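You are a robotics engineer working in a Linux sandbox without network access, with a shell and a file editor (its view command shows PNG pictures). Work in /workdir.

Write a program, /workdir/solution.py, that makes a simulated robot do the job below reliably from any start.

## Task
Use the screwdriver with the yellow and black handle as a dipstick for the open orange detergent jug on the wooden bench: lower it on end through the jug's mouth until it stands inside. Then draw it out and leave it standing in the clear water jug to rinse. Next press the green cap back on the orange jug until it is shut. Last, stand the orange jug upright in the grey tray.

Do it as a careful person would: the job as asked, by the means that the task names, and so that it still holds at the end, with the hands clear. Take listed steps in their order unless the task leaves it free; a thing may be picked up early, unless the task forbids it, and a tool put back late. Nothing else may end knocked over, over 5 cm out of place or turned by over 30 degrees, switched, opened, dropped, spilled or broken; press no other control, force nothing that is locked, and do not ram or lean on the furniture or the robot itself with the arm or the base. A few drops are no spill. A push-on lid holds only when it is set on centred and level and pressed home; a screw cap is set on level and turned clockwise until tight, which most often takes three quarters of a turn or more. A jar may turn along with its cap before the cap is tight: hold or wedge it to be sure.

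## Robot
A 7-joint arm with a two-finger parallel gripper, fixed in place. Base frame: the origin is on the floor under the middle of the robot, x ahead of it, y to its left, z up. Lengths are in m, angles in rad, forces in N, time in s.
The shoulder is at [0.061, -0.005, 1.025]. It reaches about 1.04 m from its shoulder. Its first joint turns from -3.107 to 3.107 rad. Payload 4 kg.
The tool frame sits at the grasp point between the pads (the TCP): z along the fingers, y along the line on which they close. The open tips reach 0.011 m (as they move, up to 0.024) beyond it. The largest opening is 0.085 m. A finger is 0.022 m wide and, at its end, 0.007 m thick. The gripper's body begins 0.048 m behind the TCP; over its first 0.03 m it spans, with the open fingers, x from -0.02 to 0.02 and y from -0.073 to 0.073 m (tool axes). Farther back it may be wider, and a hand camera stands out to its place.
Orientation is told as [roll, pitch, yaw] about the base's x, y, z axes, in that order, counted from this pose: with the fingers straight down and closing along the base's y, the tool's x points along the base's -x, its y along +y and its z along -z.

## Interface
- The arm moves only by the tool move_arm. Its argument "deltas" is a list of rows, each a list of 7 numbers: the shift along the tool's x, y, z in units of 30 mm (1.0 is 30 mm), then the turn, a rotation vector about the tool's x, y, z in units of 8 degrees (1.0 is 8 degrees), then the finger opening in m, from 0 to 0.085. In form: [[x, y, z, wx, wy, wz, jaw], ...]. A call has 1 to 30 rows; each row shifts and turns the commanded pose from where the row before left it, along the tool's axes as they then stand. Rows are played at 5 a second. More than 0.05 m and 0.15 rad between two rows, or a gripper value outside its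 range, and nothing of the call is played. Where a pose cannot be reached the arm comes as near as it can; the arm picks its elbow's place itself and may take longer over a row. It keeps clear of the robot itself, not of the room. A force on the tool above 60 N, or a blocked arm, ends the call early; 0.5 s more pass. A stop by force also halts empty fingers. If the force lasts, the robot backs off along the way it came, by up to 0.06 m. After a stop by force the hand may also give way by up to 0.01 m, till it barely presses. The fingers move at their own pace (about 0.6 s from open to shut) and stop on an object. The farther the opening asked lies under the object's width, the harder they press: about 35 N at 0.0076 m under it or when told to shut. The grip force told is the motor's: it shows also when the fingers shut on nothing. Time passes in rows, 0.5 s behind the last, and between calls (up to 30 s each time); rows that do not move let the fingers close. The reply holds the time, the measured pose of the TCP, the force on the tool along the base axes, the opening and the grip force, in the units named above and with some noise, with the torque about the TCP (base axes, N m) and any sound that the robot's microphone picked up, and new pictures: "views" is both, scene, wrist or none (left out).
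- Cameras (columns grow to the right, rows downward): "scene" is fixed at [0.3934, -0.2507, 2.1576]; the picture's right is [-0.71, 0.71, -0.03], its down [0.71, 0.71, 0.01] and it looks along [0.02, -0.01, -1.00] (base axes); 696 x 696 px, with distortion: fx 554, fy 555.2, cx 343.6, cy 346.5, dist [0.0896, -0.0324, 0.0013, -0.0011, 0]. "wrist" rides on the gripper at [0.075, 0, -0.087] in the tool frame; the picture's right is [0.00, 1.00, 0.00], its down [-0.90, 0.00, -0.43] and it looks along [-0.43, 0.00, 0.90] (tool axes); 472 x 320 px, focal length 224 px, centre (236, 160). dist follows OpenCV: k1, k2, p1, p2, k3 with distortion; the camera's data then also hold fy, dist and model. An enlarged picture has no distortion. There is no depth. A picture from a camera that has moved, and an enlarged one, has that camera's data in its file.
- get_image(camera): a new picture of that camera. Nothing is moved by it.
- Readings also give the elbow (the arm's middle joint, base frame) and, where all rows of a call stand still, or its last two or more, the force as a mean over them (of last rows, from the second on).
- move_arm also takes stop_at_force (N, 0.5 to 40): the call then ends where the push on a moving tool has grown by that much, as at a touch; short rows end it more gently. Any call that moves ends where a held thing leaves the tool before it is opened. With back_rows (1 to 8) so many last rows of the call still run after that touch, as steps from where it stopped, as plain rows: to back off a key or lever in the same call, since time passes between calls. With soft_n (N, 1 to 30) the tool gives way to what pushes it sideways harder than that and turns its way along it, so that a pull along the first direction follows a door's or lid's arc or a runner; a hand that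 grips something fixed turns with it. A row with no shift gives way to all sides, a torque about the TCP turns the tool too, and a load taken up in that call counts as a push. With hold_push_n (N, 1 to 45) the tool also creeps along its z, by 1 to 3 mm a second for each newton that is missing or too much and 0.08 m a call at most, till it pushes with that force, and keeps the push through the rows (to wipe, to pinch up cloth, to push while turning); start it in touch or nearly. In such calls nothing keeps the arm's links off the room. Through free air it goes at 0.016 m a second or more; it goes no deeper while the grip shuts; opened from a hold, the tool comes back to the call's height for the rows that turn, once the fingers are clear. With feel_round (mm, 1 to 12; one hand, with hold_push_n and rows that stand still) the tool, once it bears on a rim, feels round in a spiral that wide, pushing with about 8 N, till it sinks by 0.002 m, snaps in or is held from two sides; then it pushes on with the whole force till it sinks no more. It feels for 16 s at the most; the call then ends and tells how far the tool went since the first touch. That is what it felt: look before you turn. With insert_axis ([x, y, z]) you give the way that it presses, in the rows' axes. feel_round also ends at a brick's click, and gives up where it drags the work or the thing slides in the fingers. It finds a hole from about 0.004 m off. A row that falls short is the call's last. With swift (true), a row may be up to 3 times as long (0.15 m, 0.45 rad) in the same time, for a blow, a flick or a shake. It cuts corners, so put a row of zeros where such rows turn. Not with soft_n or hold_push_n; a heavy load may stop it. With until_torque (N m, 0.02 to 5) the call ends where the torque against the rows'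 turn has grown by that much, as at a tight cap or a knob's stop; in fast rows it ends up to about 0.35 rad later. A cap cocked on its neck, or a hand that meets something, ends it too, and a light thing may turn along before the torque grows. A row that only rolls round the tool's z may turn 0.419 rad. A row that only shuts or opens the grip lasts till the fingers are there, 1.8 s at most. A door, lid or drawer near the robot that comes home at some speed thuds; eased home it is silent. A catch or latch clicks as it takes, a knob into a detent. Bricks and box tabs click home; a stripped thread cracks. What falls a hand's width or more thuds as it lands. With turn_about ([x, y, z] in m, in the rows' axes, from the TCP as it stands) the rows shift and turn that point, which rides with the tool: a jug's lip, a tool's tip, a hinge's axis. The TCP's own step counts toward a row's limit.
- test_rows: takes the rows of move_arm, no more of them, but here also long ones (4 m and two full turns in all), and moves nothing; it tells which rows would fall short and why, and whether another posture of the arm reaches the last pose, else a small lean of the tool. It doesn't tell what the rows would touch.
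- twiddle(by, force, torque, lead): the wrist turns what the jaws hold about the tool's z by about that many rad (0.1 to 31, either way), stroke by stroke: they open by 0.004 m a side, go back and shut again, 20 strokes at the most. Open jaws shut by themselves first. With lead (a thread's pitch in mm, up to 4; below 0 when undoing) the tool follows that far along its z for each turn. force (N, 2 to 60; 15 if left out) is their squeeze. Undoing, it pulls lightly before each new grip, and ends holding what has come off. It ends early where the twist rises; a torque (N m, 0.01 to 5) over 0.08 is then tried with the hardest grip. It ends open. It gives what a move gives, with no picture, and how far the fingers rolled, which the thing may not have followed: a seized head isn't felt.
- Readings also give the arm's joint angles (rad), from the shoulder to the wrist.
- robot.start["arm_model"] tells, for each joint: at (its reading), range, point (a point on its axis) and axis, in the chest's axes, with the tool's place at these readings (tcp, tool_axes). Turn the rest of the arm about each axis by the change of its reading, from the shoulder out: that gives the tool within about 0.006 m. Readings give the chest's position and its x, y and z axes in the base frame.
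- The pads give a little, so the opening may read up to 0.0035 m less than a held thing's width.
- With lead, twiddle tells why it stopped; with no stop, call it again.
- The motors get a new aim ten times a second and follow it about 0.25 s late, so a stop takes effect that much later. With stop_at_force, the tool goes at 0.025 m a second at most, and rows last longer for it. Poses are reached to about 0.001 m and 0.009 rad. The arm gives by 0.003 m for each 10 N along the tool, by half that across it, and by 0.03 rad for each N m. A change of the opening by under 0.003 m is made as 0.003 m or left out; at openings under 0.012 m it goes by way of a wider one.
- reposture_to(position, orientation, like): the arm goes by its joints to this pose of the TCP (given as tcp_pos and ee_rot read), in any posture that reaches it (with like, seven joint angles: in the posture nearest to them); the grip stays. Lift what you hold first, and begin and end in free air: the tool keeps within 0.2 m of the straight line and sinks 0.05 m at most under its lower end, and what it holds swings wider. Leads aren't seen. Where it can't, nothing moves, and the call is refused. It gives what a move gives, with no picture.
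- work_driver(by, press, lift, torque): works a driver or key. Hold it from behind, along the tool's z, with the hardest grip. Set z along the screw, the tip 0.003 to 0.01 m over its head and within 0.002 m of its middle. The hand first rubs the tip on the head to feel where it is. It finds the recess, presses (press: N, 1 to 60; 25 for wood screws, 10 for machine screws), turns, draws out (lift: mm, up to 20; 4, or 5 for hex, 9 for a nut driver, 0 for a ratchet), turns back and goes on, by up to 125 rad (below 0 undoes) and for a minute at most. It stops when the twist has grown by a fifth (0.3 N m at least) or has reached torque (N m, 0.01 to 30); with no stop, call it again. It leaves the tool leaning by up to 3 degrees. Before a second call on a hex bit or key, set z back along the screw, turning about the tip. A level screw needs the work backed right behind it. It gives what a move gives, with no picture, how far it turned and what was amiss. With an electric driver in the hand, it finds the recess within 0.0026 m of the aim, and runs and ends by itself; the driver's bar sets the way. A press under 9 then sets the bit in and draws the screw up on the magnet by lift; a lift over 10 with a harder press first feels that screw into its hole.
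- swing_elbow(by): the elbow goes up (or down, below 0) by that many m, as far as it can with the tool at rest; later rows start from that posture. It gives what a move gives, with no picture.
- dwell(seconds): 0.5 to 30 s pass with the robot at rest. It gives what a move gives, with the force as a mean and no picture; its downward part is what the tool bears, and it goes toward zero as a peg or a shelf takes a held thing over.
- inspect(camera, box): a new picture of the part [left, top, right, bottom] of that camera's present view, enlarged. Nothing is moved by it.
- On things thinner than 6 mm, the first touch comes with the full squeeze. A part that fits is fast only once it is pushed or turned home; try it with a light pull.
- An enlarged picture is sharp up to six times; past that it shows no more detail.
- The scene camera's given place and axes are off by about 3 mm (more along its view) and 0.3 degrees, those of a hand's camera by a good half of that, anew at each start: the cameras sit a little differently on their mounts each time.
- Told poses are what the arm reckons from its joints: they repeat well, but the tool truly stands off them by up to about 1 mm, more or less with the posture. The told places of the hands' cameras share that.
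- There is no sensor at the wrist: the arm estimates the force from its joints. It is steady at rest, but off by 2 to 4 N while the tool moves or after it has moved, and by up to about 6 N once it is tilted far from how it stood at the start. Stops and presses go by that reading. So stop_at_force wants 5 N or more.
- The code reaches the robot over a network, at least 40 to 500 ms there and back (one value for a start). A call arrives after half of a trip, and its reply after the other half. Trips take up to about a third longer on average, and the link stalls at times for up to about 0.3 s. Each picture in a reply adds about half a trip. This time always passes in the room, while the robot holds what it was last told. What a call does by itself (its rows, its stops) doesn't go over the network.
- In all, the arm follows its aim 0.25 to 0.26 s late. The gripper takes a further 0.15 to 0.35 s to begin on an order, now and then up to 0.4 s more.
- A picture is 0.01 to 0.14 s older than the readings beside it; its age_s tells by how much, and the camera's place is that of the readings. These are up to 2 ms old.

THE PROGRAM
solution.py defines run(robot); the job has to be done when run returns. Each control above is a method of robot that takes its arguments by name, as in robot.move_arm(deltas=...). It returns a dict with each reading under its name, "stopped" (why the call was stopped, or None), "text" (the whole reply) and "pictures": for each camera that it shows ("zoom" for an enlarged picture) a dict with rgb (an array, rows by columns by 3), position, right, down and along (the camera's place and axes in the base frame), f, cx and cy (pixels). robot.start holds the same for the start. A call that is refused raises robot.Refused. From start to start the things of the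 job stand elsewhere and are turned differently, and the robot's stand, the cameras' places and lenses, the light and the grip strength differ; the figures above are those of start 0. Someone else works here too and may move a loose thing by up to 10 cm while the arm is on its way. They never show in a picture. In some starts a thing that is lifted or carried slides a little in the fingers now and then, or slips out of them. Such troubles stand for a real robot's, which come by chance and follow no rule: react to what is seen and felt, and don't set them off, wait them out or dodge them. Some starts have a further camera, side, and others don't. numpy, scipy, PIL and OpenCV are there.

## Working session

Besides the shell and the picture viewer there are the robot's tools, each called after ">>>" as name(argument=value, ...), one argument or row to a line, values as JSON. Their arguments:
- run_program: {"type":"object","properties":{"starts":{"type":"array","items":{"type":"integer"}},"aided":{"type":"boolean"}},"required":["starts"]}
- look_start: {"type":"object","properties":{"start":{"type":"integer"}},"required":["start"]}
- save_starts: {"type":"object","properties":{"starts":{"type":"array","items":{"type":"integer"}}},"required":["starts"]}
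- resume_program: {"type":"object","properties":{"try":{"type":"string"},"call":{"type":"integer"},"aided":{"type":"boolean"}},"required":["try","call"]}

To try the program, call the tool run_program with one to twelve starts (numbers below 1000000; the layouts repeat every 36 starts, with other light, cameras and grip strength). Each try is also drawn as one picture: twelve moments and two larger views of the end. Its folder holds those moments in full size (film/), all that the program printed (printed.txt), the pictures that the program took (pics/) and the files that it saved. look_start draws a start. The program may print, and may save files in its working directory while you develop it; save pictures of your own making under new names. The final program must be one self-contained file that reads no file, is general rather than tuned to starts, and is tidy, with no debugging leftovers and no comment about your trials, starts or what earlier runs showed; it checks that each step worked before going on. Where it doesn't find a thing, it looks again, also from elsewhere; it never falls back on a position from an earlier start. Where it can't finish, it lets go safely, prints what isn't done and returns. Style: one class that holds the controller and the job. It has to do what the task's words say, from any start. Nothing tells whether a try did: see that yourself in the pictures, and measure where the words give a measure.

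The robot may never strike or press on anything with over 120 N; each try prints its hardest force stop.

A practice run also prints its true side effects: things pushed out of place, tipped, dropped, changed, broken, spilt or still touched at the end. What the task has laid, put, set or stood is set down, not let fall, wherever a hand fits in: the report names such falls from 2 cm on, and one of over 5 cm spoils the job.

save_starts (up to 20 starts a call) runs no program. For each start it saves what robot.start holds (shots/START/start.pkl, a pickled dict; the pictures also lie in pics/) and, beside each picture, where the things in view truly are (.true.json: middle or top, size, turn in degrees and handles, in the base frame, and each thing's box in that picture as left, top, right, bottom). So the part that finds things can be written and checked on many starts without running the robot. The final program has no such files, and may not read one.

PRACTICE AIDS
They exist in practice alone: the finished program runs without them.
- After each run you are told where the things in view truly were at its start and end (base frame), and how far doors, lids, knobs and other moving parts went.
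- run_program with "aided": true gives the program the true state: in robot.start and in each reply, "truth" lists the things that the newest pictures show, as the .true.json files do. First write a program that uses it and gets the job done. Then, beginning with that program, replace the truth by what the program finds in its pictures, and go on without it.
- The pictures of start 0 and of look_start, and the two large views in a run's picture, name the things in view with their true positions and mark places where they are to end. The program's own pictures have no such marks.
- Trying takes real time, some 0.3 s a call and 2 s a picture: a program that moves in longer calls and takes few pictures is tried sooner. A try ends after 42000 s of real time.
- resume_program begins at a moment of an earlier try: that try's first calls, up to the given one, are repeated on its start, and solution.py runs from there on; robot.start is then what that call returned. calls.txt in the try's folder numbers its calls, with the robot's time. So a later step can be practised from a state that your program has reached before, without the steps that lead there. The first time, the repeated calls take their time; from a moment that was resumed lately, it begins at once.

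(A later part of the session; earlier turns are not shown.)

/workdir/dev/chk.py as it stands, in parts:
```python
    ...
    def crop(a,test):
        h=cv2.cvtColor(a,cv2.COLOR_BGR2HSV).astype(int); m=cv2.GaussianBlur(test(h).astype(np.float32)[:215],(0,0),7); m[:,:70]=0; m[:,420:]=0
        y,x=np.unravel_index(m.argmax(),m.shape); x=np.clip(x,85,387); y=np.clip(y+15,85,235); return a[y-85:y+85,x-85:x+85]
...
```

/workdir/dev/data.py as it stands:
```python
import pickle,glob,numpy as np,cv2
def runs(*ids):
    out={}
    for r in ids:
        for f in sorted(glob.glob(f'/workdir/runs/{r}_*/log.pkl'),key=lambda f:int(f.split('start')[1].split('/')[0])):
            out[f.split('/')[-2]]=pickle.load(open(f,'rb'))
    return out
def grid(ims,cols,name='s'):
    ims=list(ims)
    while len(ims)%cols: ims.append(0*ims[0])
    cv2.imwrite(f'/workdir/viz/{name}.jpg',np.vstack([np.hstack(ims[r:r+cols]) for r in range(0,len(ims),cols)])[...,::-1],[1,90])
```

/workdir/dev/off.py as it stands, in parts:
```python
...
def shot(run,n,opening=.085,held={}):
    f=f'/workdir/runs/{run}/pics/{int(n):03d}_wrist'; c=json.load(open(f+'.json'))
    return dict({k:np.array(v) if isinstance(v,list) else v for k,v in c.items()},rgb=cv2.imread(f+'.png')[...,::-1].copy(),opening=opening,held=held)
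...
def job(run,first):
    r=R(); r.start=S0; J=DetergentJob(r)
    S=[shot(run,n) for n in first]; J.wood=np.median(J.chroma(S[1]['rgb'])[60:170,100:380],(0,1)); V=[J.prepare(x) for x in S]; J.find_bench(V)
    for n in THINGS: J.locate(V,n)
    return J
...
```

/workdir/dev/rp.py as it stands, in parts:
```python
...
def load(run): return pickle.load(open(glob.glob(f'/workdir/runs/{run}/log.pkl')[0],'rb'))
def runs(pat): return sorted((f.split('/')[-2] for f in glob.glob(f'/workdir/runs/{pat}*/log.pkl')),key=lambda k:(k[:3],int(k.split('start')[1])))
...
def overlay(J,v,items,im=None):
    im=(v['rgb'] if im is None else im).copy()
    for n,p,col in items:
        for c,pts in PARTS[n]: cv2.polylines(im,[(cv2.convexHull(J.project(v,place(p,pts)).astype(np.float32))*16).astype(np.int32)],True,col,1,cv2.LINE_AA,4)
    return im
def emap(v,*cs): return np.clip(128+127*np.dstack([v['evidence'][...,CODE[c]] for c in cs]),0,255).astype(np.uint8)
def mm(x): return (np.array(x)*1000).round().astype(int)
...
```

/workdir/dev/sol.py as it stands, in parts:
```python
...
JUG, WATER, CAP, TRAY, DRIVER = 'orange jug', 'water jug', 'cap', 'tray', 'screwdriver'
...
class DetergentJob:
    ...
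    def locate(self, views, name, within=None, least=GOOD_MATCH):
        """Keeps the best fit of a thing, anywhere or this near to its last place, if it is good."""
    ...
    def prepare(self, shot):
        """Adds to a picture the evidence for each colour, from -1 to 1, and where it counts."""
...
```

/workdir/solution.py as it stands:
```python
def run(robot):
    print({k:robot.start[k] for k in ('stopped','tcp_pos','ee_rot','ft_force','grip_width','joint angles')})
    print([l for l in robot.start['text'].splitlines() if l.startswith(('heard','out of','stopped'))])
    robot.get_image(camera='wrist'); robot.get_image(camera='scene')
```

```bash
cd /workdir; sed -n 900,1362p dev/sol.py
```

```text
            merit, pose = self.fit(views, CAP, self.best(views, CAP, turned))
            yield merit - 0.1, pose

    def looks_hollow(self, views, pose):
        """Whether the cap shows the dark ring of its inside."""
        view = min(views, key=lambda view: apart(view['position'], pose))
        rings = np.arange(0.016, 0.0315, 0.001)[:, None, None] * heading(np.arange(0, 6.2, 0.2))
        at = self.project(view, pose[:3] + CAP_HEIGHT * UP + rings).astype(np.float32)
        light = np.log(cv2.remap(view['rgb'], at, None, cv2.INTER_LINEAR).mean(2) + 10)
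        return np.percentile(light[:3].mean(0) - light[8:].min(0), 25) > 0.14

    def search(self, views, name, raised=0):
        """Rough poses of a thing, from the patches of its colour anywhere on the bench."""
        colour, height, radius, origin = PATCH[name]
        xs, ys = np.arange(-0.04, 0.4, 0.005), np.arange(-0.52, 0.52, 0.005)
        grid = place(self.bench, block(xs, ys, [height + raised])).reshape(len(xs), len(ys), 3)
        votes = count = 0
        for view in views:
            at = self.project(view, grid).astype(np.float32)
            evidence = np.maximum(view['evidence'][..., CODE[colour]], 0)
            votes += cv2.remap(evidence, at, None, cv2.INTER_LINEAR)
            count += cv2.remap(view['seen'], at, None, cv2.INTER_NEAREST)
        votes = cv2.GaussianBlur(votes / np.maximum(count, 1), (0, 0), radius / 0.005,
                                 borderType=cv2.BORDER_CONSTANT)
        peaks = (votes == cv2.dilate(votes, np.ones((5, 5)))) & (votes > 0.15)
        poses = []
        for x, y, _ in grid[peaks][np.argsort(-votes[peaks])[:6]]:
            pose = np.array([x, y, TOP + origin + raised, 0, np.pi / 2 if name == BUTT else 0])
            if name not in (CAP, BUTT):
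                clear = self.unhidden(views, name, pose)
                for rounds in (2, 0):
                    turned = pose + np.outer(np.radians(np.arange(0, 360, 7.5)), np.eye(5)[3])
                    pose = self.best(clear, name, turned)
                    pose = self.refine(clear, name, pose, np.vstack([SLIDE, TURN]), rounds)
            poses.append(pose)
        return poses

    def fit_held(self, view):
        """Measures how the screwdriver or the cap sits in the fingers; a jug goes with its cap."""
        if not self.held:
            return
        name = CAP if CAP in self.held else DRIVER
        pose, side = carried(self.pose, self.held[name]), tool_axes(self.pose)[:, 1]
        sight = (pose[:3] - view['position']) / np.linalg.norm(pose[:3] - view['position'])
        shifts = 0.002 * np.c_[[side, np.cross(sight, side), 2 * sight], np.zeros((3, 2))]
        if name == CAP:
            pose = self.refine([view], CAP, pose, shifts, 5)
            pitch = np.r_[0.002 * heading(pose[3]), 0, 0.05]
            tipped = self.refine([view], CAP, pose, np.vstack([shifts, pitch]), 5)
            if abs(tipped[4] - pose[4]) > 0.08:  # less can't be told from none
                pose = tipped
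        else:
            pose = self.best([view], BUTT, pose + np.outer(np.arange(-12, 13), shifts[1]))
            for _ in range(2):
                pose = self.aim_at_collar(view, self.refine([view], BUTT, pose, shifts, 5))
        if self.match([view], BUTT if name == DRIVER else CAP, pose, PATCH[name][0]) < 0.1:
            raise RuntimeError(f'the {name} is not seen in the fingers')
        hold = hold_on(self.pose, pose)
        if JUG in self.held:
            self.held[JUG][:3] += (hold - self.held[CAP])[:3]
        self.held[name] = hold

    def aim_at_collar(self, view, butt):
        """Tilts the held screwdriver about its butt till its yellow collar is where it is seen."""
        label, box = self.render(view, BUTT, butt)
        evidence = np.maximum(view['evidence'], -0.2) * (np.arange(len(COLOURS)) == CODE['yellow'])
        evidence[box][cv2.dilate(label, np.ones((9, 9))) > 0] = 0
        views = [dict(view, evidence=evidence)]
        side, pitch = np.r_[tool_axes(self.pose)[:, 1], 0, 0], np.eye(5)[4]
        pose = self.best(views, DRIVER, butt + np.outer(np.arange(-0.7, 0.7, 0.01), pitch))
        pose = self.refine(views, DRIVER, pose, np.array([0.002 * side, 0.02 * pitch]), 3)
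        if self.score(views, DRIVER, pose) < 60:
            return butt
        self.skew = (pose - butt) @ side / COLLAR
        return np.r_[butt[:4], pose[4]]

    def is_below(self, view, jug):
        """Whether the jug shows through the gap between the fingers."""
        views = self.unhidden([view], jug, self.things[jug])
        return self.match(views, jug, self.things[jug], PATCH[jug][0]) > SURE_MATCH[jug]

    # ---- Pictures ----

    def shoot(self):
        picture = self.play([[0] * 6 + [self.jaw]], views='wrist')['pictures']['wrist']
        self.rebase()
        self.check_grip()
        return dict(picture, position=picture['position'] + tool_axes(self.pose) @ self.mount,
                    opening=self.reading['grip_width'],
                    held={name: carried(self.pose, hold) for name, hold in self.held.items()})

    def look(self):
        return self.prepare(self.shoot())

    @staticmethod
    def chroma(rgb):
        log = np.log(cv2.GaussianBlur(rgb.astype(np.float32), (0, 0), 0.7) + 4)
        return log[..., :2] - log[..., 1:]

    def prepare(self, shot):
        """Adds to a picture the evidence for each colour, from -1 to 1, and where it counts."""
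        rgb = shot['rgb']
        a, b = np.moveaxis(self.chroma(rgb) - self.wood, 2, 0)
        glare = rgb[..., 0] > 243
        redder = (a - 0.17 * b + 0.045 + 0.06 * glare) / 0.05
        pale, tint = -0.6 * a - 0.8 * b, 0.8 * a - 0.6 * b
        neutral = np.minimum((0.17 - np.abs(tint)) / 0.05, (0.62 - pale) / 0.08)
        light = cv2.GaussianBlur(rgb.mean(2), (0, 0), 0.7)
        wood = np.maximum(0.085 - np.hypot(a, b), 0) / 0.03
        orange = np.minimum((0.3 * a + b - 0.16) / 0.1, (a + 0.15) / 0.05)
        label = np.minimum(np.minimum((pale - 0.2) / 0.1, neutral), 0)  # neither for nor against
        tests = dict(
            none=[0 * a], blank=[0 * a], orange=[np.maximum(orange, label)],
            yellow=[(b - a - 0.17) / 0.1, -redder, (b + 0.1) / 0.1, (a + 0.3) / 0.08 + 3 * glare],
            black=[(pale - 0.15) / 0.1, neutral, (120 - light) / 20],
            steel=[(pale - 0.15) / 0.1, neutral],
            green=[(-tint - 0.13) / 0.08, (pale - 0.2) / 0.15],
            blue=[(pale - 0.55) / 0.15, (tint + 0.2) / 0.08], water=[(pale - 0.12) / 0.08, neutral],
            grey=[(pale - 0.2) / 0.12, neutral], wood=[wood], other=[-wood])
        evidence = np.dstack([np.min(tests[colour], 0) for colour in COLOURS])
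        seen = np.ones(a.shape, np.uint8)
        seen[305:, 172:300] = 0
        wide, narrow = FINGER_OUTLINE
        finger = wide + (narrow - wide) * (OPEN - shot['opening']) / 0.052
        for outline in (finger, finger * (-1, 1) + (472, 0)):
            cv2.fillPoly(seen, [outline.astype(np.int32)], 0)
        seen = cv2.erode(seen, np.ones((5, 5)))
        return dict(shot, seen=seen,
                    evidence=np.clip(evidence, -1, 1).astype(np.float32) * seen[..., None])

    def unhidden(self, views, name, pose):
        """The views without what is hidden by things that are held or stand taller."""
        def top(name, pose):
            return place(pose, np.array(BULK[name])[:, :3])[:, 2].max()

        height, result = top(name, pose), []
        taller = {other: at for other, at in self.resting().items() if top(other, at) > height}
        for view in views:
            cover = np.zeros_like(view['seen'])
            for other, at in {**taller, **view['held']}.items():
                if other != name:
                    label, box = self.render(view, other, at)
                    cover[box] |= label
            free = cv2.dilate(cover, np.ones((11, 11))) == 0
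            result.append(dict(view, seen=view['seen'] * free,
                               evidence=view['evidence'] * free[..., None]))
        return result

    @staticmethod
    def project(view, points):
        axes = np.array([view['right'], view['down'], view['along']])
        ray = (points - view['position']) @ axes.T
        return (ray[..., :2] / np.maximum(ray[..., 2:], 0.02) * view['f']
                + (view['cx'] - 0.5, view['cy'] - 0.5))

    def render(self, view, name, pose):
        """A thing's colour codes, drawn into the box of the picture that holds it."""
        axes = thing_axes(pose).T
        parts = [(colour, pose[:3] + points @ axes) for colour, points in PARTS[name]]
        parts.sort(key=lambda part: (part[0] != 'water',
                                     -np.linalg.norm(part[1].mean(0) - view['position'])))
        hulls = [cv2.convexHull(self.project(view, points).astype(np.float32))[:, 0]
                 for _, points in parts]
        corners, size = np.vstack(hulls), np.array(view['seen'].shape[::-1])
        low = np.clip(corners.min(0) - 8, 0, size - 1).astype(int)
        high = np.clip(corners.max(0) + 9, low + 1, size).astype(int)
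        label = np.zeros((high - low)[::-1], np.uint8)
        for (colour, _), hull in zip(parts, hulls):
            out = hull - hull.mean(0)  # drawing adds half a pixel all round
            hull = hull - 0.5 * out / np.maximum(np.hypot(*out.T), 0.5)[:, None]
            sixteenths = ((hull - low) * 16).round().astype(np.int32)
            cv2.fillConvexPoly(label, sixteenths, CODE[colour], cv2.LINE_8, 4)
        return label, np.s_[low[1]:high[1], low[0]:high[0]]

    def score(self, views, name, pose):
        total = 0
        for view in views:
            label, box = self.render(view, name, pose)
            evidence = np.take_along_axis(view['evidence'][box], label[..., None], 2)[..., 0]
            total += (evidence * WEIGHTS[label]).sum()
        return total

    def best(self, views, name, poses):
        return max(poses, key=lambda pose: self.score(views, name, pose))

    def refine(self, views, name, pose, steps, rounds=6):
        best = self.score(views, name, pose)
        for size in 0.5 ** np.arange(rounds):
            for _ in range(8):
                before = best
                for step in np.vstack([steps, -steps]) * size:
                    score = self.score(views, name, pose + step)
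                    if score > best:
                        best, pose = score, pose + step
                if best == before:
                    break
        return pose

    def match(self, views, name, pose, only=None):
        """How well each colour of a thing is borne out, and ends at its outline: 1 at best."""
        hits, areas = np.zeros((2, len(COLOURS)))
        halo_colour, halo_weight = HALO[name]
        spill, ring = 0, 1
        for view in views:
            label, box = self.render(view, name, pose)
            evidence, seen = view['evidence'][box], view['seen'][box]
            own = np.take_along_axis(evidence, label[..., None], 2)
            hits += np.bincount(label.ravel(), own.ravel(), len(hits))
            areas += np.bincount(label.ravel(), seen.ravel(), len(hits))
            halo = ((cv2.dilate(label, np.ones((15, 15))) > 0)
                    & (cv2.dilate(label, np.ones((5, 5))) == 0) & (seen > 0))
            spill += np.maximum(evidence[..., CODE[halo_colour]][halo], 0).sum()
            ring += halo.sum()
        shares = (hits - 10) / (areas + 10)
        if only:
            return shares[CODE[only]]
        plain = [CODE[colour] for colour in dict(PARTS[name]) if colour not in ('blank', 'steel')]
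        shaft = hits[CODE['steel']] / (areas[CODE['steel']] + 20)
        return shares[plain].mean() + 0.2 * shaft - halo_weight * spill / ring

    def share_seen(self, views, name, pose):
        points = place(pose, np.vstack([points for _, points in PARTS[name]]))
        return max(cv2.remap(view['seen'], self.project(view, points[None]).astype(np.float32),
                             None, cv2.INTER_NEAREST).mean() for view in views)

    # ---- Planning ----

    def on_bench(self, points):
        return (points - self.bench[:3]) @ thing_axes(self.bench)

    def hazard(self, poses):
        """How bad it would be to lose the load there: near an edge, high up or over the tray."""
        if not self.held:
            return np.zeros(poses.shape[:-1])
        load = poses[..., :3] + tool_axes(poses) @ self.load_balls(self.held)[:, :3].mean(0)
        inward, aside, height = np.moveaxis(self.on_bench(load), -1, 0)
        fall = np.abs(height - 0.11 * (JUG in self.held))
        edge = np.maximum(np.min([inward, 0.36 - inward, 0.52 - np.abs(aside)], 0), 0)
        over_tray = apart(load, self.things[TRAY]) < 0.11
        return np.exp(-edge / (0.01 + 0.25 * fall)) + fall + 0.4 * over_tray

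    def burden(self, a, b):
        """The length of the way between two poses, counted longer for its hazard."""
        return span(a, b) * (1 + 12 * self.hazard(np.linspace(a, b, 7)).mean(0))

    def load_balls(self, held):
        balls = [np.zeros((0, 4))]
        for name, hold in held.items():
            tool = np.array([0, 0, 0, 0, -hold[4]])
            bulk = np.array(BULK[name])
            centres = place(carried(tool, hold), bulk[:, :3]) @ tool_axes(tool)
            balls.append(np.c_[centres, bulk[:, 3]])
        return np.vstack(balls)

    def clearance(self, poses, skip=(), low=False, held=None):
        """The room round the arm and its load at each pose; below zero where it can't be taken.

        Things in skip are left out; with low, the fingers and the load may be at the bench.
        """
        axes, half = tool_axes(poses), self.reading['grip_width'] / 2
        finger = [(half + 0.002, 0.008, 0.011), (half + 0.004, -0.012, 0.012),
                  (0.028 + 0.6 * half, -0.035, 0.02), (0.04 + 0.3 * half, -0.065, 0.02)]
        load = self.load_balls(self.held if held is None else held)
        working = np.vstack([load, [(0, side * y, z, r) for side in (-1, 1) for y, z, r in finger]])
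        balls = np.vstack([working, HAND_BALLS])
        wrist, elbow, reach = self.arm_at(poses)
        centres = np.concatenate([poses[:, None, :3] + balls[:, :3] @ axes.swapaxes(1, 2),
                                  np.linspace(elbow, wrist, 4, endpoint=False, axis=1)], 1)
        local = self.on_bench(centres)[:, :, None]
        outside = np.maximum(FURNITURE[:, 0::2] - local, local - FURNITURE[:, 1::2])
        gaps = np.linalg.norm(np.maximum(outside, 0), axis=-1) + np.minimum(outside.max(-1), 0)
        gaps[:, :len(working), :3] += 0.1 * low
        gaps = gaps.min(-1)
        centres[:, :len(load), 2] -= SAG
        obstacles = [np.array(self.bumps)] if self.bumps else []
        for name, pose in self.resting().items():
            if name not in skip:
                bulk = np.array(BULK[name])
                obstacles.append(np.c_[place(pose, bulk[:, :3]), bulk[:, 3] - self.leeway])
        for bulk in obstacles:
            away = centres[:, :, None] - bulk[:, :3]
            away[..., 2] = np.maximum(away[..., 2], 0)
            gaps = np.minimum(gaps, (np.linalg.norm(away, axis=-1) - bulk[:, 3]).min(-1))
        gaps = (gaps - np.r_[balls[:, 3], [0.06] * 4]).min(1)
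        return np.minimum(gaps, reach + np.where(reach < 0, -0.05, 0.03))

    @staticmethod
    def arm_at(poses):
        """The wrist, the elbow at its highest, and the margin to the arm's limits."""
        fingers = tool_axes(poses)[..., 2]
        wrist = poses[:, :3] - HAND * fingers
        length = np.linalg.norm(wrist - SHOULDER, axis=1, keepdims=True)
        along = (wrist - SHOULDER) / length
        across = UP - along * along[:, 2:]
        across /= np.linalg.norm(across, axis=1, keepdims=True)
        out = (UPPER_ARM ** 2 - FOREARM ** 2 + length ** 2) / (2 * length)
        out = np.clip(out, -UPPER_ARM, UPPER_ARM)
        elbow = SHOULDER + out * along + np.sqrt(UPPER_ARM ** 2 - out ** 2) * across
        bend = np.arccos(np.clip(((wrist - elbow) * fingers).sum(1) / FOREARM, -1, 1))
        twist = np.abs(poses[:, 3] - bearing(wrist))
        return wrist, elbow, np.min([0.725 - length[:, 0], length[:, 0] - 0.26, 0.2 * (1.98 - bend),
                                     0.2 * (2.8 - twist), apart(wrist, SHOULDER) - 0.12], 0)

    def sweep(self, path, skip=(), low=True):
        poses = [np.linspace(a, b, int(span(a, b) / 0.012) + 2) for a, b in zip(path, path[1:])]
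        return self.clearance(np.vstack(poses or path), skip, low)

    def choose(self, paths, costs, skip=(), low=False):
        """The best of these paths, by their cost and the room along them."""
        best, best_cost = None, np.inf
        for i in np.argsort(costs):
            if costs[i] > best_cost:
                break
            cost = costs[i] + crowding(self.sweep(paths[i], skip, low).min())
            if cost < best_cost:
                best, best_cost = paths[i], cost
        if best is None:
            raise RuntimeError('no pose of the arm has room')
        return best

    def route(self, goal, skip=()):
        """A way to the goal: straight, or where ways that grow from both its ends meet."""
        start = self.pose
        ends = self.clearance(np.array([start, goal]), skip) - 0.004

        def is_free(a, b):  # less than the margin will do near an end that has less
            poses = np.linspace(a, b, int(span(a, b) / 0.012) + 2)
            needed = np.minimum(ends[0] + 0.05 * span(start, poses),
                                ends[1] + 0.05 * span(goal, poses))
            return (self.clearance(poses, skip) >= np.minimum(needed, MARGIN)).all()

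        def shortened(way):
            for i, j in itertools.combinations(range(len(way)), 2):
                part = np.array(way[i:j + 1])
                limit = 1.1 * self.burden(part[:-1], part[1:]).sum()
                if j > i + 1 and self.burden(way[i], way[j]) < limit and is_free(way[i], way[j]):
                    return shortened(way[:i + 1] + way[j:])
            return way

        if not self.held and is_free(start, goal):
            return [goal]
        trees = [[start]], [[goal]]
        for via in self.detours(goal, skip):
            joined = []
            for tree in trees:
                nearest = sorted(tree[1:], key=lambda way: span(way[-1], via))[:2]
                way = next((way for way in tree[:1] + nearest if is_free(way[-1], via)), None)
                if way:
                    tree.append(way + [via])
                    joined.append(way)
            if len(joined) == 2:
                return shortened(joined[0] + [via] + joined[1][::-1])[1:]
        raise RuntimeError('no clear way for the arm')

    def detours(self, goal, skip):
        """Free poses to pass through, roughly the best first."""
        start, count = self.pose, 2000
        spread = [0.08, 0.08, 0.12 * (JUG not in self.held), 0.3, 0.3 * (not self.level)]
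        noise = self.random.normal(0, spread, (count, 5)) * self.random.uniform(0, 1.5, (count, 1))
        vias = start + (goal - start) * self.random.uniform(size=(count, 5)) + noise
        vias = np.vstack([start, vias[self.clearance(vias, skip) >= MARGIN]])
        vias = vias[np.argsort(self.burden(start[None], vias) + self.burden(vias, goal[None]))]
        lifts = [end + height * RISE for height in (0.05, 0.1, 0.16, 0.24) for end in (start, goal)]
        return [*vias[:100], start, *lifts, *vias[100::2]]

    # ---- Moving ----

    def play(self, rows, views='none', **options):
        return self.note(self.robot.move_arm(deltas=rows, views=views, **options))

    def note(self, reading):
        """Keeps a reply. The cap is heard to snap as it shuts, and to pop as it opens."""
        self.reading = reading
        for sound in re.findall(r'snap|pop', ' '.join(re.findall(r'heard:.*', reading['text']))):
            self.shut = sound == 'snap'
        return reading

    def rebase(self):
        """Takes the measured pose as the one that the next rows start from."""
        self.axes = Rotation.from_euler('xyz', self.reading['ee_rot']).as_matrix() * (-1, 1, -1)
        turn = wrap(np.arctan2(self.axes[0, 1], -self.axes[1, 1]) - self.pose[3])
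        tilt = np.arctan2(self.axes[2, 0], -self.axes[2, 2])
        self.pose = np.r_[self.reading['tcp_pos'], self.pose[3] + turn, tilt]

    def move(self, *goals, step=0.03, **options):
        """Goes straight through these poses. False where a wanted touch or the reach ends it."""
        path = []
        for a, b in zip((self.pose,) + goals, goals):
            rows = max(np.linalg.norm((b - a)[:3]) / step, np.hypot(*(b - a)[3:]) / (3.7 * step), 1)
            path += list(np.linspace(a, b, int(np.ceil(rows)) + 1)[1:])
        for first in range(0, len(path), 30):
            rows = []
            for pose in path[first:first + 30]:
                shift = (pose - self.pose)[:3] @ self.axes / 0.03
                turn = Rotation.from_matrix(self.axes.T @ tool_axes(pose)).as_rotvec()
                rows.append(np.r_[shift, turn / np.radians(8), self.jaw].tolist())
                self.pose, self.axes = pose, tool_axes(pose)
            stopped = self.play(rows, **options)['stopped']
            short = 'out of reach' in self.reading['text']
            if stopped or short:
                self.rebase()
            self.check_grip()
            if stopped and 'as much as was asked' not in stopped:
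                raise RuntimeError(f'the arm was {stopped}')
            if stopped or short and span(self.pose, pose) > 0.012:
                return False
        return True

    def feel(self, goal, force, step=0.005):
        return self.move(goal, step=step, stop_at_force=force)

    def lower(self, goal, force=8):
        if not self.feel(goal, force):
            raise RuntimeError('the hand met something on its way')

    def settle(self, goal):
        """Goes to a pose and makes up for what the arm falls short of it."""
        self.move(goal, step=0.012)
        self.play([[0] * 6 + [self.jaw]])
        self.rebase()
        self.move(goal)

    def travel(self, goal, skip=()):
        step = 0.012 if JUG in self.held else 0.02 if self.held else 0.03
        for _ in range(3):
            arrived = self.move(*self.route(goal, skip), step=step)
            self.keep_elbow_up()
            if arrived:
                if np.linalg.norm(self.reading['tcp_pos'] - goal[:3]) > 0.003:
                    self.settle(goal)
                return
        raise RuntimeError('the arm is at the end of its reach')

    def keep_elbow_up(self):
        """Raises the elbow and, where there is room, takes the twists out of the arm."""
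        wrist, elbow, _ = self.arm_at(self.pose[None])
        sag = elbow[0, 2] - self.reading['elbow'][2]
        if sag > 0.008:
            self.note(self.robot.swing_elbow(by=float(min(sag + 0.01, 0.4))))
        _, lean, _, *rest = self.reading['joint angles']
        (rolled, backward), turn = self.twists(), float(bearing(wrist[0]))
        backward &= self.pose[2] > TOP + 0.38 and not self.held
        if backward:
            rest[1:] = 0, -rest[2], float(self.pose[3] - turn)
        if (backward or rolled and abs(lean) < 0.35) and self.clearance(self.pose[None]) > 0.09:
            with contextlib.suppress(self.robot.Refused):
                self.note(self.robot.reposture_to(position=self.reading['tcp_pos'],
                                                  orientation=self.reading['ee_rot'],
                                                  like=[turn, 0, 0, *rest]))
                self.rebase()

    def twists(self):
        """Whether the upper arm is rolled over, and the wrist bent backward, near joints' ends."""
        angles = self.reading['joint angles']
        return abs(angles[2]) > 1.3, angles[5] < 0

    def grip(self, opening):
        self.jaw = opening
        return self.play([[0] * 6 + [opening]])['grip_width']


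def run(robot):
    DetergentJob(robot).run()
```

View /workdir/runs/053_start145/pics/069_wrist.png

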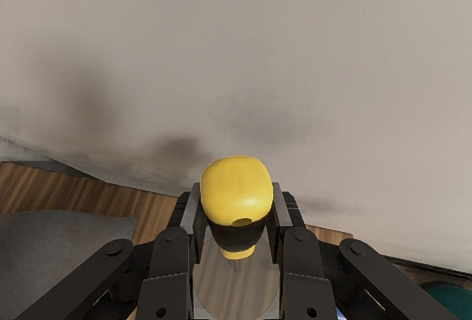

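```bash
cd /workdir; sed -n 40,60p runs/052_start145/calls.txt | cut -c1-260; cat runs/052_start145/printed.txt | cut -c1-300 | head -40; python - <<'E'
from PIL import Image
im=Image.open('runs/053_start145/pics/070_scene.png'); print(im.size)
E
```

```text
40 107.7 s move_arm
41 108.7 s move_arm
42 113.6 s move_arm
43 115.3 s swing_elbow
44 116.4 s move_arm
45 118.0 s move_arm
46 119.0 s move_arm
47 120.1 s move_arm
48 124.5 s move_arm
49 128.8 s move_arm
50 131.8 s move_arm
51 133.3 s move_arm
52 135.4 s move_arm
53 136.4 s move_arm
54 141.8 s move_arm
55 142.8 s move_arm
56 144.6 s move_arm
57 146.2 s move_arm
58 147.2 s move_arm
59 150.9 s move_arm
60 152.9 s move_arm
(696, 696)
```

View /workdir/runs/053_start145/pics/070_scene.png

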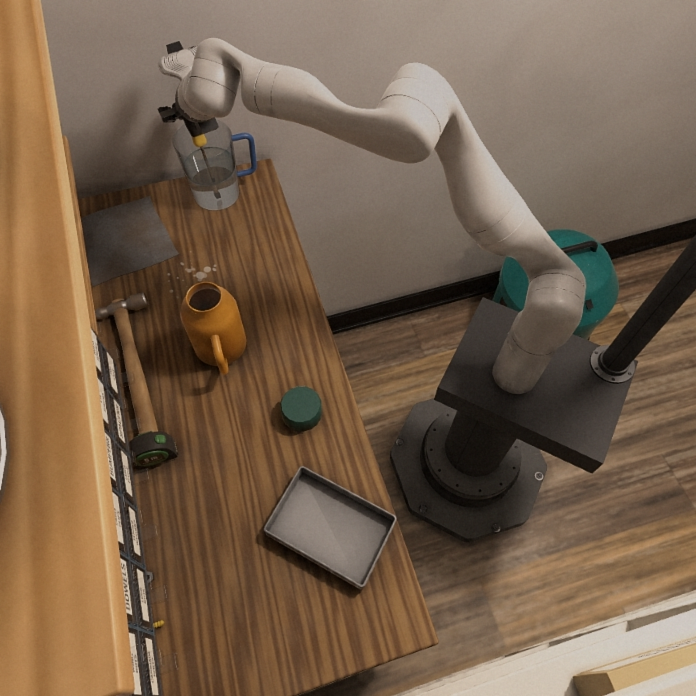

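>>> resume_program(
  try="052_start145",
  call=51,
)

```text
start 145: the program ran to its end; ended at 134 s after 2 calls; force stops 0; side effects: rinse jug was pushed out of place; flat screwdriver is still touched; picture: runs/054_start145/film.png
truly, at the start (base frame, m): flat screwdriver middle [0.168, -0.503, 0.895], turned -116.0 degrees; detergent jug middle [0.359, -0.505, 0.962], turned 43.0 degrees; water jug middle [0.016, -0.717, 0.955], turned 135.0 degrees; odds and ends tray middle [0.545, -0.173, 0.895], turned -91.0 degrees
truly, at the end (base frame, m): flat screwdriver middle [0.01, -0.766, 0.977], turned 90.0 degrees; detergent jug middle [0.359, -0.505, 0.962], turned 43.0 degrees; water jug middle [0.021, -0.777, 0.955], turned -94.0 degrees; odds and ends tray middle [0.545, -0.173, 0.895], turned -91.0 degrees; gray shop rag middle [0.227, -0.838, 0.881], its own corners [[0.204, -0.711, 0.883], [0.103, -0.856, 0.881], [0.248, -0.959, 0.881], [0.349, -0.814, 0.881]], 100% lying open; thread seal bottle middle [0.243, -0.946, 1.131], turned -132.0 degrees; picture hooks box middle [0.304, -0.884, 1.126], turned -134.0 degrees; wall filler tub middle [0.382, -0.809, 1.111], turned -136.0 degrees; sandpaper drawer middle [0.196, -0.621, 0.75], slid to 0.0 (shut 0.0, open 0.32); hammer middle [0.462, -0.627, 0.896], turned -132.0 degrees; dry lube can middle [0.442, -0.741, 1.156], turned -144.0 degrees
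truly, parts that move: sandpaper drawer slides from 0 (shut) to 320 (open) mm: 0 at the start, 0 to 0 on the way, 0 at the end
{'stopped': None, 'tcp_pos': [0.005, -0.7708, 1.0719], 'ee_rot': [-0.008, 0.787, 0.986], 'ft_force': [1.6, 1.1, 1.1], 'grip_width': 0.0656, 'joint angles': [-1.381, 0.728, 0.188, 1.004, 0.456, 0.82, -0.883]}
[]
```

```bash
cd /workdir; ls runs/054_start145/pics runs/054_start145/film; python - <<'E'
from PIL import Image
import glob
a=Image.open('runs/053_start145/pics/070_scene.png').crop((140,60,300,240)).resize((640,720),Image.LANCZOS)
b=Image.open(glob.glob('runs/054_start145/pics/*scene.png')[0]).crop((140,60,300,240)).resize((640,720),Image.LANCZOS)
c=Image.open(glob.glob('runs/054_start145/pics/*wrist.png')[0])
im=Image.new('RGB',(1280+472,720)); im.paste(a,(0,0)); im.paste(b,(640,0)); im.paste(c,(1280,0)); im.paste(Image.open('runs/053_start145/pics/069_wrist.png'),(1280,330)); im.save('viz/s.jpg',quality=88)
E
```

```text
runs/054_start145/film:
00_129s.png
01_129s.png
02_129s.png
03_134s.png
04_134s.png
05_134s.png
06_134s.png
07_134s.png
08_134s.png
09_134s.png
10_134s.png
11_134s.png

runs/054_start145/pics:
071_wrist.json
071_wrist.png
072_scene.json
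072_scene.png
```

View /workdir/viz/s.jpg

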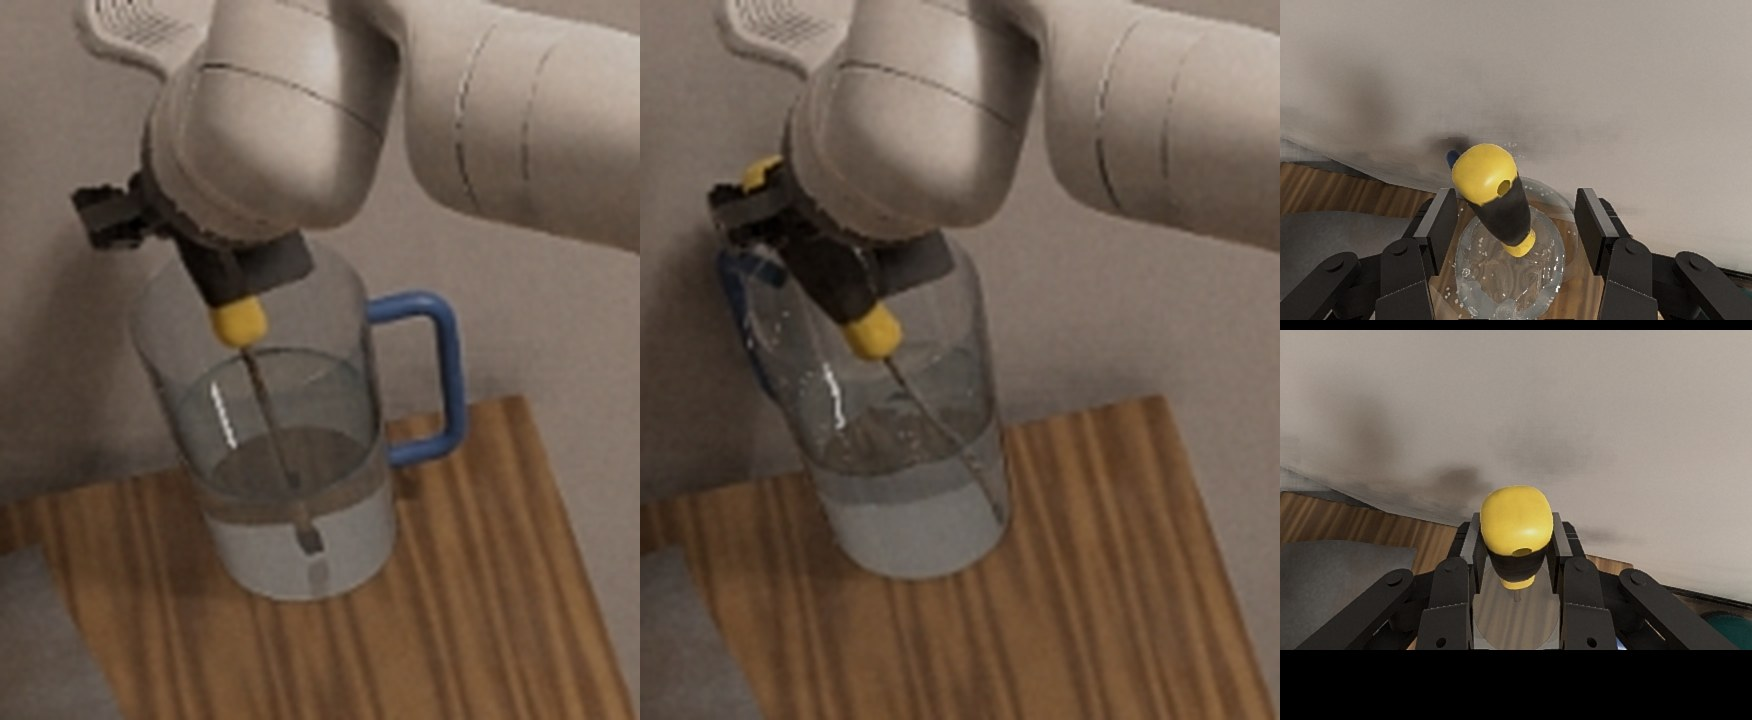

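```bash
cd /workdir; cp dev/sol.py solution.py; cat dev/off.py; cat dev/mp.py; ls runs/052_start145/pics | grep png | tr '\n' ' '
```

```text
"""belief from an unlogged try's pictures"""
from rp import *
import json
def shot(run,n,opening=.085,held={}):
    f=f'/workdir/runs/{run}/pics/{int(n):03d}_wrist'; c=json.load(open(f+'.json'))
    return dict({k:np.array(v) if isinstance(v,list) else v for k,v in c.items()},rgb=cv2.imread(f+'.png')[...,::-1].copy(),opening=opening,held=held)
S0=pickle.load(open('/workdir/shots/0/start.pkl','rb'))
def job(run,first):
    r=R(); r.start=S0; J=DetergentJob(r)
    S=[shot(run,n) for n in first]; J.wood=np.median(J.chroma(S[1]['rgb'])[60:170,100:380],(0,1)); V=[J.prepare(x) for x in S]; J.find_bench(V)
    for n in THINGS: J.locate(V,n)
    return J
def pose_of(s):
    y=s['right']; az=np.arctan2(y[0],-y[1]); a=s['along']; tilt=np.arctan2(a@heading(az),-a[2])+LOOK_DOWN
    p=np.r_[0,0,0,az,tilt]; p[:3]=s['position']-tool_axes(p)@CAMERA[:3]; return p
"""mp.py COLS run n,n,.. : montage of a run's own wrist pictures"""
import sys,cv2,json,numpy as np
from rp import label,grid
ims=[]
for n in sys.argv[3].split(','):
    f=f'/workdir/runs/{sys.argv[2]}/pics/{int(n):03d}_wrist'; c=json.load(open(f+'.json'))
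    ims.append(label(cv2.imread(f+'.png')[...,::-1],n+' cam '+str(np.round(c['position'],3))))
grid(ims,int(sys.argv[1]))
000_scene.png 000_side.png 000_wrist.png 004_wrist.png 006_wrist.png 009_wrist.png 012_wrist.png 016_wrist.png 021_wrist.png 025_wrist.png 029_wrist.png 040_wrist.png 044_wrist.png 052_wrist.png 055_wrist.png 059_wrist.png 070_wrist.png 073_wrist.png 077_wrist.png 081_wrist.png 084_wrist.png 087_wrist.png 096_wrist.png 098_wrist.png 114_wrist.png 117_wrist.png 119_wrist.png 121_wrist.png 127_wrist.png 137_wrist.png 139_wrist.png 143_wrist.png 
```

```bash
cd /workdir/dev; cat rp.py; timeout 100 python mp.py 3 052_start145 4,6,9,55,59,70
```

```text
"""replay helpers for logs written by dbg.py"""
import sys,glob,pickle,copy,time,numpy as np,cv2,sol
from sol import *
from data import grid
np.set_printoptions(precision=3,suppress=True,linewidth=220)
class R: Refused=KeyError
def load(run): return pickle.load(open(glob.glob(f'/workdir/runs/{run}/log.pkl')[0],'rb'))
def runs(pat): return sorted((f.split('/')[-2] for f in glob.glob(f'/workdir/runs/{pat}*/log.pkl')),key=lambda k:(k[:3],int(k.split('start')[1])))
def at(L,i):
    e=L[i]; r=R(); r.start=e['reading']; J=DetergentJob(r)
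    for k,v in copy.deepcopy(e['state']).items(): setattr(J,k,v)
    if J.wood is None: J.wood=next(x['state']['wood'] for x in L if x['state']['wood'] is not None)
    return J,J.prepare(e['shot']),e['T']
def overlay(J,v,items,im=None):
    im=(v['rgb'] if im is None else im).copy()
    for n,p,col in items:
        for c,pts in PARTS[n]: cv2.polylines(im,[(cv2.convexHull(J.project(v,place(p,pts)).astype(np.float32))*16).astype(np.int32)],True,col,1,cv2.LINE_AA,4)
    return im
def emap(v,*cs): return np.clip(128+127*np.dstack([v['evidence'][...,CODE[c]] for c in cs]),0,255).astype(np.uint8)
def mm(x): return (np.array(x)*1000).round().astype(int)
def label(im,t):
    im=np.ascontiguousarray(im); cv2.putText(im,t,(4,14),0,.45,(0,0,0),3); cv2.putText(im,t,(4,14),0,.45,(255,255,255),1); return im
if __name__=='__main__':  # rp.py COLS run:i,j,k ...  (belief red, truth green)
    ims=[]
    for a in sys.argv[2:]:
        run,ids=a.split(':'); L=load(run)
        for i in map(int,ids.split(',')):
            J,v,T=at(L,i); S=L[min(i+1,len(L)-1)]['state']
            ims.append(label(overlay(J,v,[(n,p,(255,0,0)) for n,p in {**J.things,**v['held']}.items()]),f'{run} {i} '+L[i]['tag'][-40:]))
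    grid(ims,int(sys.argv[1]))
```

View /workdir/viz/s.jpg

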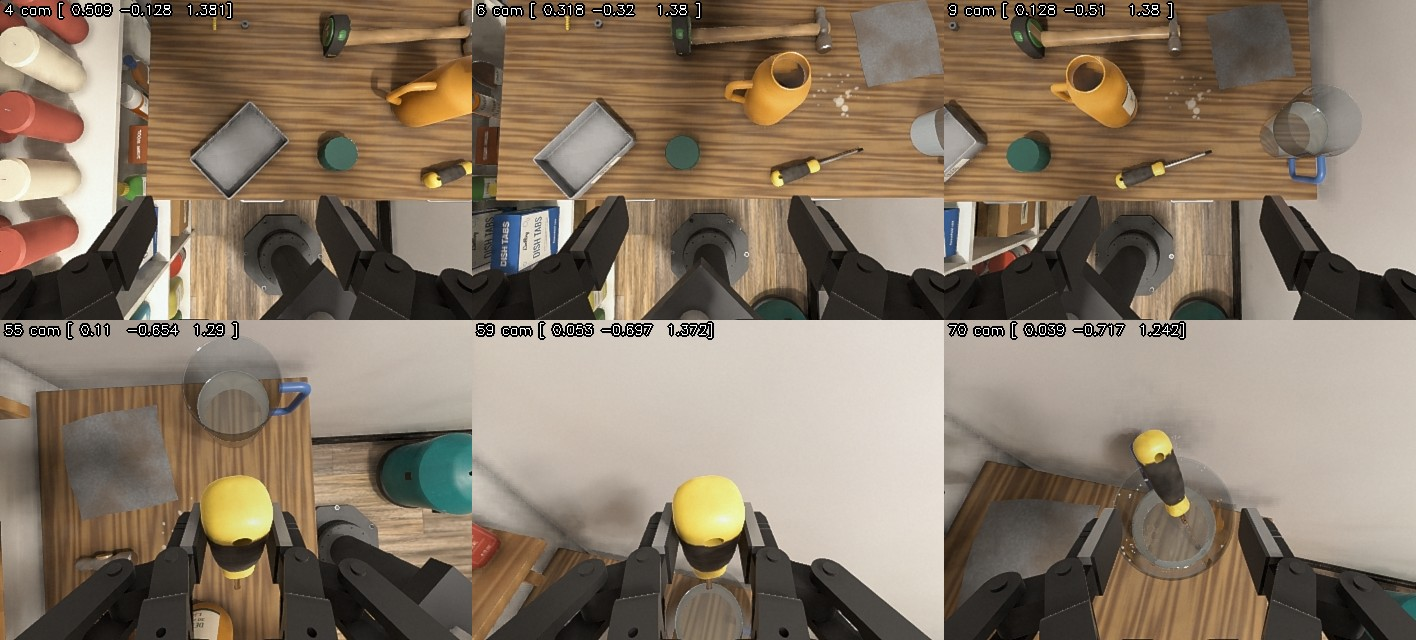

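```bash
cd /workdir/dev; cat > w1.py <<'E'
from off import *
run='052_start145'
J=job(run,(4,6,9))
T=np.array([.016+.022*.7071,-.717-.022*.7071,.88,np.radians(135),0])
print('survey',J.things[WATER],mm(J.things[WATER]-T)[:2])
s=shot(run,55,.033); v=J.prepare(s)
J.locate([v],WATER,.16); print('close',J.things[WATER],mm(J.things[WATER]-T)[:2])
a=overlay(J,v,[(WATER,J.things[WATER],(255,0,0)),(WATER,T,(0,255,0))])
b=overlay(J,v,[(WATER,J.things[WATER],(255,0,0)),(WATER,T,(0,255,0))],emap(v,'water','water','blue'))
grid([cv2.resize(x[:180,130:350],None,fx=3.5,fy=3.5,interpolation=cv2.INTER_CUBIC) for x in (v['rgb'],a,b)],3)
E
timeout 200 python w1.py
```

```text
survey [ 0.026 -0.74   0.88   2.33   0.   ] [-6 -7]
close [ 0.022 -0.739  0.88   2.267  0.   ] [-10  -6]
```

View /workdir/viz/s.jpg

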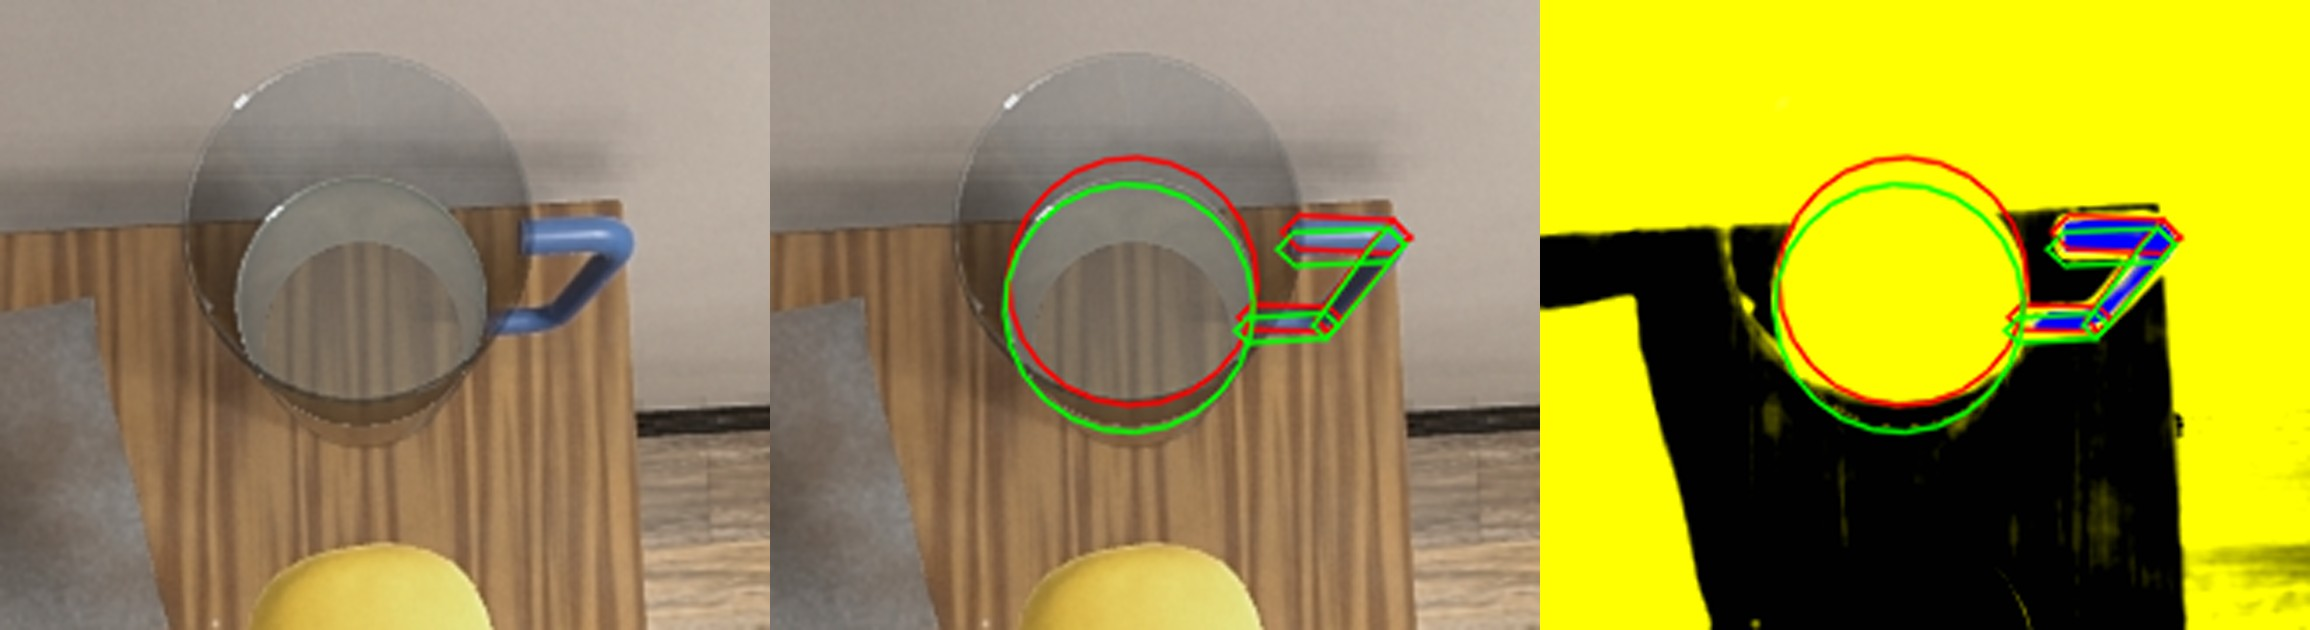

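```bash
cd /workdir/dev; cat dbg.py | head -70; cat > w2.py <<'E'
from rp import *
out=[]
for run in runs(''):
    try: L=load(run)
    except Exception as e: continue
    for i,e in enumerate(L):
        T=e.get('T') or {}
        if WATER in T and 'shot' in e:
            out.append((run,i,e['tag']))
import collections
print(len(out)); print(collections.Counter(t[-60:] for _,_,t in out).most_common(25))
E
timeout 500 python w2.py
```

```text
"""logging wrapper: prints what the controller believes against the truth (if given); never feeds the truth back"""
import sys,pickle,traceback,numpy as np,sol
from sol import *
np.set_printoptions(precision=3,suppress=True,linewidth=250)
NAMES={JUG:('detergent jug',.0228),WATER:('water jug',.022),CAP:('detergent jug cap',0),TRAY:('odds and ends tray',0),DRIVER:('flat screwdriver',.104)}
def tpose(o,n):
    c=np.array(o['centre']); a=np.radians(o['yaw'])
    if n==DRIVER:
        d=np.array(o['handles'][0])-c; d/=np.linalg.norm(d); return np.r_[c+d*.104,np.arctan2(d[1],d[0]),np.arcsin(d[2])]
    return np.r_[(c-NAMES[n][1]*heading(a))[:2],c[2]-o['size'][2]/2,a,np.radians(o['tilt'])]
def mm(x): return (np.array(x)*1000).round().astype(int)
class Dbg(DetergentJob):
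    def __init__(s,robot):
        s.log=[]; s.T={}; s.f=open('log.txt','w'); s.calls=0; super().__init__(robot)
    def say(s,*a): print('%.0f'%s.reading['time_s'],*a,file=s.f,flush=True)
    def stack(s): return '/'.join(f.name for f in traceback.extract_stack() if f.filename.endswith('sol.py') and f.name not in('run','look','shoot','observe','move','feel','look_at'))
    def play(s,rows,views='none',**k):
        r=super().play(rows,views,**k); s.calls+=1
        h=[l for l in r['text'].splitlines() if l.startswith('heard')]
        if h: s.say('HEARD',h,s.stack())
        if r['stopped'] and 'as much as' not in r['stopped']: s.say('STOP',r['stopped'])
        if r.get('truth'): s.T={n:tpose(o,n) for o in r['truth'] for n in NAMES if NAMES[n][0]==o['name']}
        return r
    def move(s,*g,**k):
        ok=super().move(*g,**k); r=s.reading
        s.say(' mv',s.stack(),g[-1],len(g),'err',mm(r['tcp_pos']-g[-1][:3]),r['ft_force'],r['grip_width'],'' if ok else 'TOUCH'); return ok
    def keep_elbow_up(s):
        sag=s.arm_at(s.pose[None])[1][0,2]-s.reading['elbow'][2]; q=s.reading['joint angles']; super().keep_elbow_up()
        if sag>.06 or abs(q[2])>1.3: s.say('ELBOW sag %.2f q3 %.1f > %.1f'%(sag,q[2],s.reading['joint angles'][2]),s.reading['stopped'] or '')
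    def grip(s,o):
        w=super().grip(o); s.say(' grip',o,w,s.reading['grasp_force']); return w
    def shoot(s):
        p=super().shoot(); s.log.append(dict(tag=s.stack(),shot=p,T=dict(s.T),reading={k:v for k,v in s.reading.items() if k not in('pictures','truth')},
            state=pickle.loads(pickle.dumps({k:getattr(s,k) for k in('pose','things','held','bench','wood','mount')})))); s.say('PIC',len(s.log)-1,s.stack()); return p
    def locate(s,views,n,*a,**k):
        old=s.things.get(n); ok=super().locate(views,n,*a,**k); p=s.things.get(n)
        s.say('  loc',n,ok,p,'moved',None if old is None else mm((p-old)[:3]),*(('err',mm((p-s.T[n])[:3]),round(np.degrees(wrap(p[3]-s.T[n][3])))) if n in s.T and ok else ()))
        return ok
    def fit_held(s,v):
        super().fit_held(v)
        if len(s.held)==1:
            (n,h),=s.held.items(); p=carried(s.pose,h); e=()
            if n in s.T: t=s.T[n]; e=('err',mm((p-t)[:3]))+(('tip',mm(place(p,(-LENGTH,0,0))+s.skew*LENGTH*tool_axes(s.pose)[:,1]-place(t,(-LENGTH,0,0)))) if n==DRIVER else ('true tilt',round(np.degrees(t[4]))))
            s.say('  held',n,mm(h[:3]),'%.1f %.1f'%(np.degrees(h[4]),np.degrees(p[4])),*e)
    def is_below(s,v,jug):
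        s.say('  below',jug,'%.2f'%s.match(s.unhidden([v],jug,s.things[jug]),jug,s.things[jug],PATCH[jug][0])); return super().is_below(v,jug)
    def get_clear(s):
        s.say('CLEAR',[t for _,t in s.steps_left()]); super().get_clear()
def run(robot,cls=Dbg):
    J=cls(robot); import builtins; sol.print=lambda *a:(builtins.print('%.0f'%J.reading['time_s'],*a),J.say('TROUBLE',*a))
    try: J.run()
    except Exception: traceback.print_exc(file=J.f); print(traceback.format_exc()[-400:])
    finally: J.f.close(); pickle.dump(J.log,open('log.pkl','wb'))
4275
[('survey', 1391), ('rinse/stand_driver_in', 152), ('dip/stand_driver_in', 146), ('dip/stand_driver_in/take_driver/pick_up/approach', 133), ('shut_jug/set_cap_on', 128), ('dip/stand_driver_in/take_driver/pick_up/look_down_at', 128), ('', 123), ('rinse/stand_driver_in/take_driver/draw_driver_from/approach', 110), ('rinse/stand_driver_in/look_aslant_at', 94), ('dip/stand_driver_in/take_driver', 90), ('stow_jug/look_down_at', 88), ('stow_jug/look_aslant_at', 88), ('stow_jug/approach', 87), ('shut_jug/take_cap', 82), ('rinse/stand_driver_in/take_driver', 80), ('stow_jug/carry_to_tray', 77), ('shut_jug/set_cap_on/approach', 75), ('shut_jug/take_cap/pick_up/look_down_at', 75), ('dip/stand_driver_in/look_aslant_at', 73), ('shut_jug/press_cap/approach', 69), ('shut_jug/press_cap', 69), ('shut_jug/take_cap/pick_up/approach', 69), ('approach', 63), ('dip/stand_driver_in/take_driver/pick_up_driver/look_down_at', 57), ('dip/stand_driver_in/take_driver/pick_up_driver/approach', 44)]
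```

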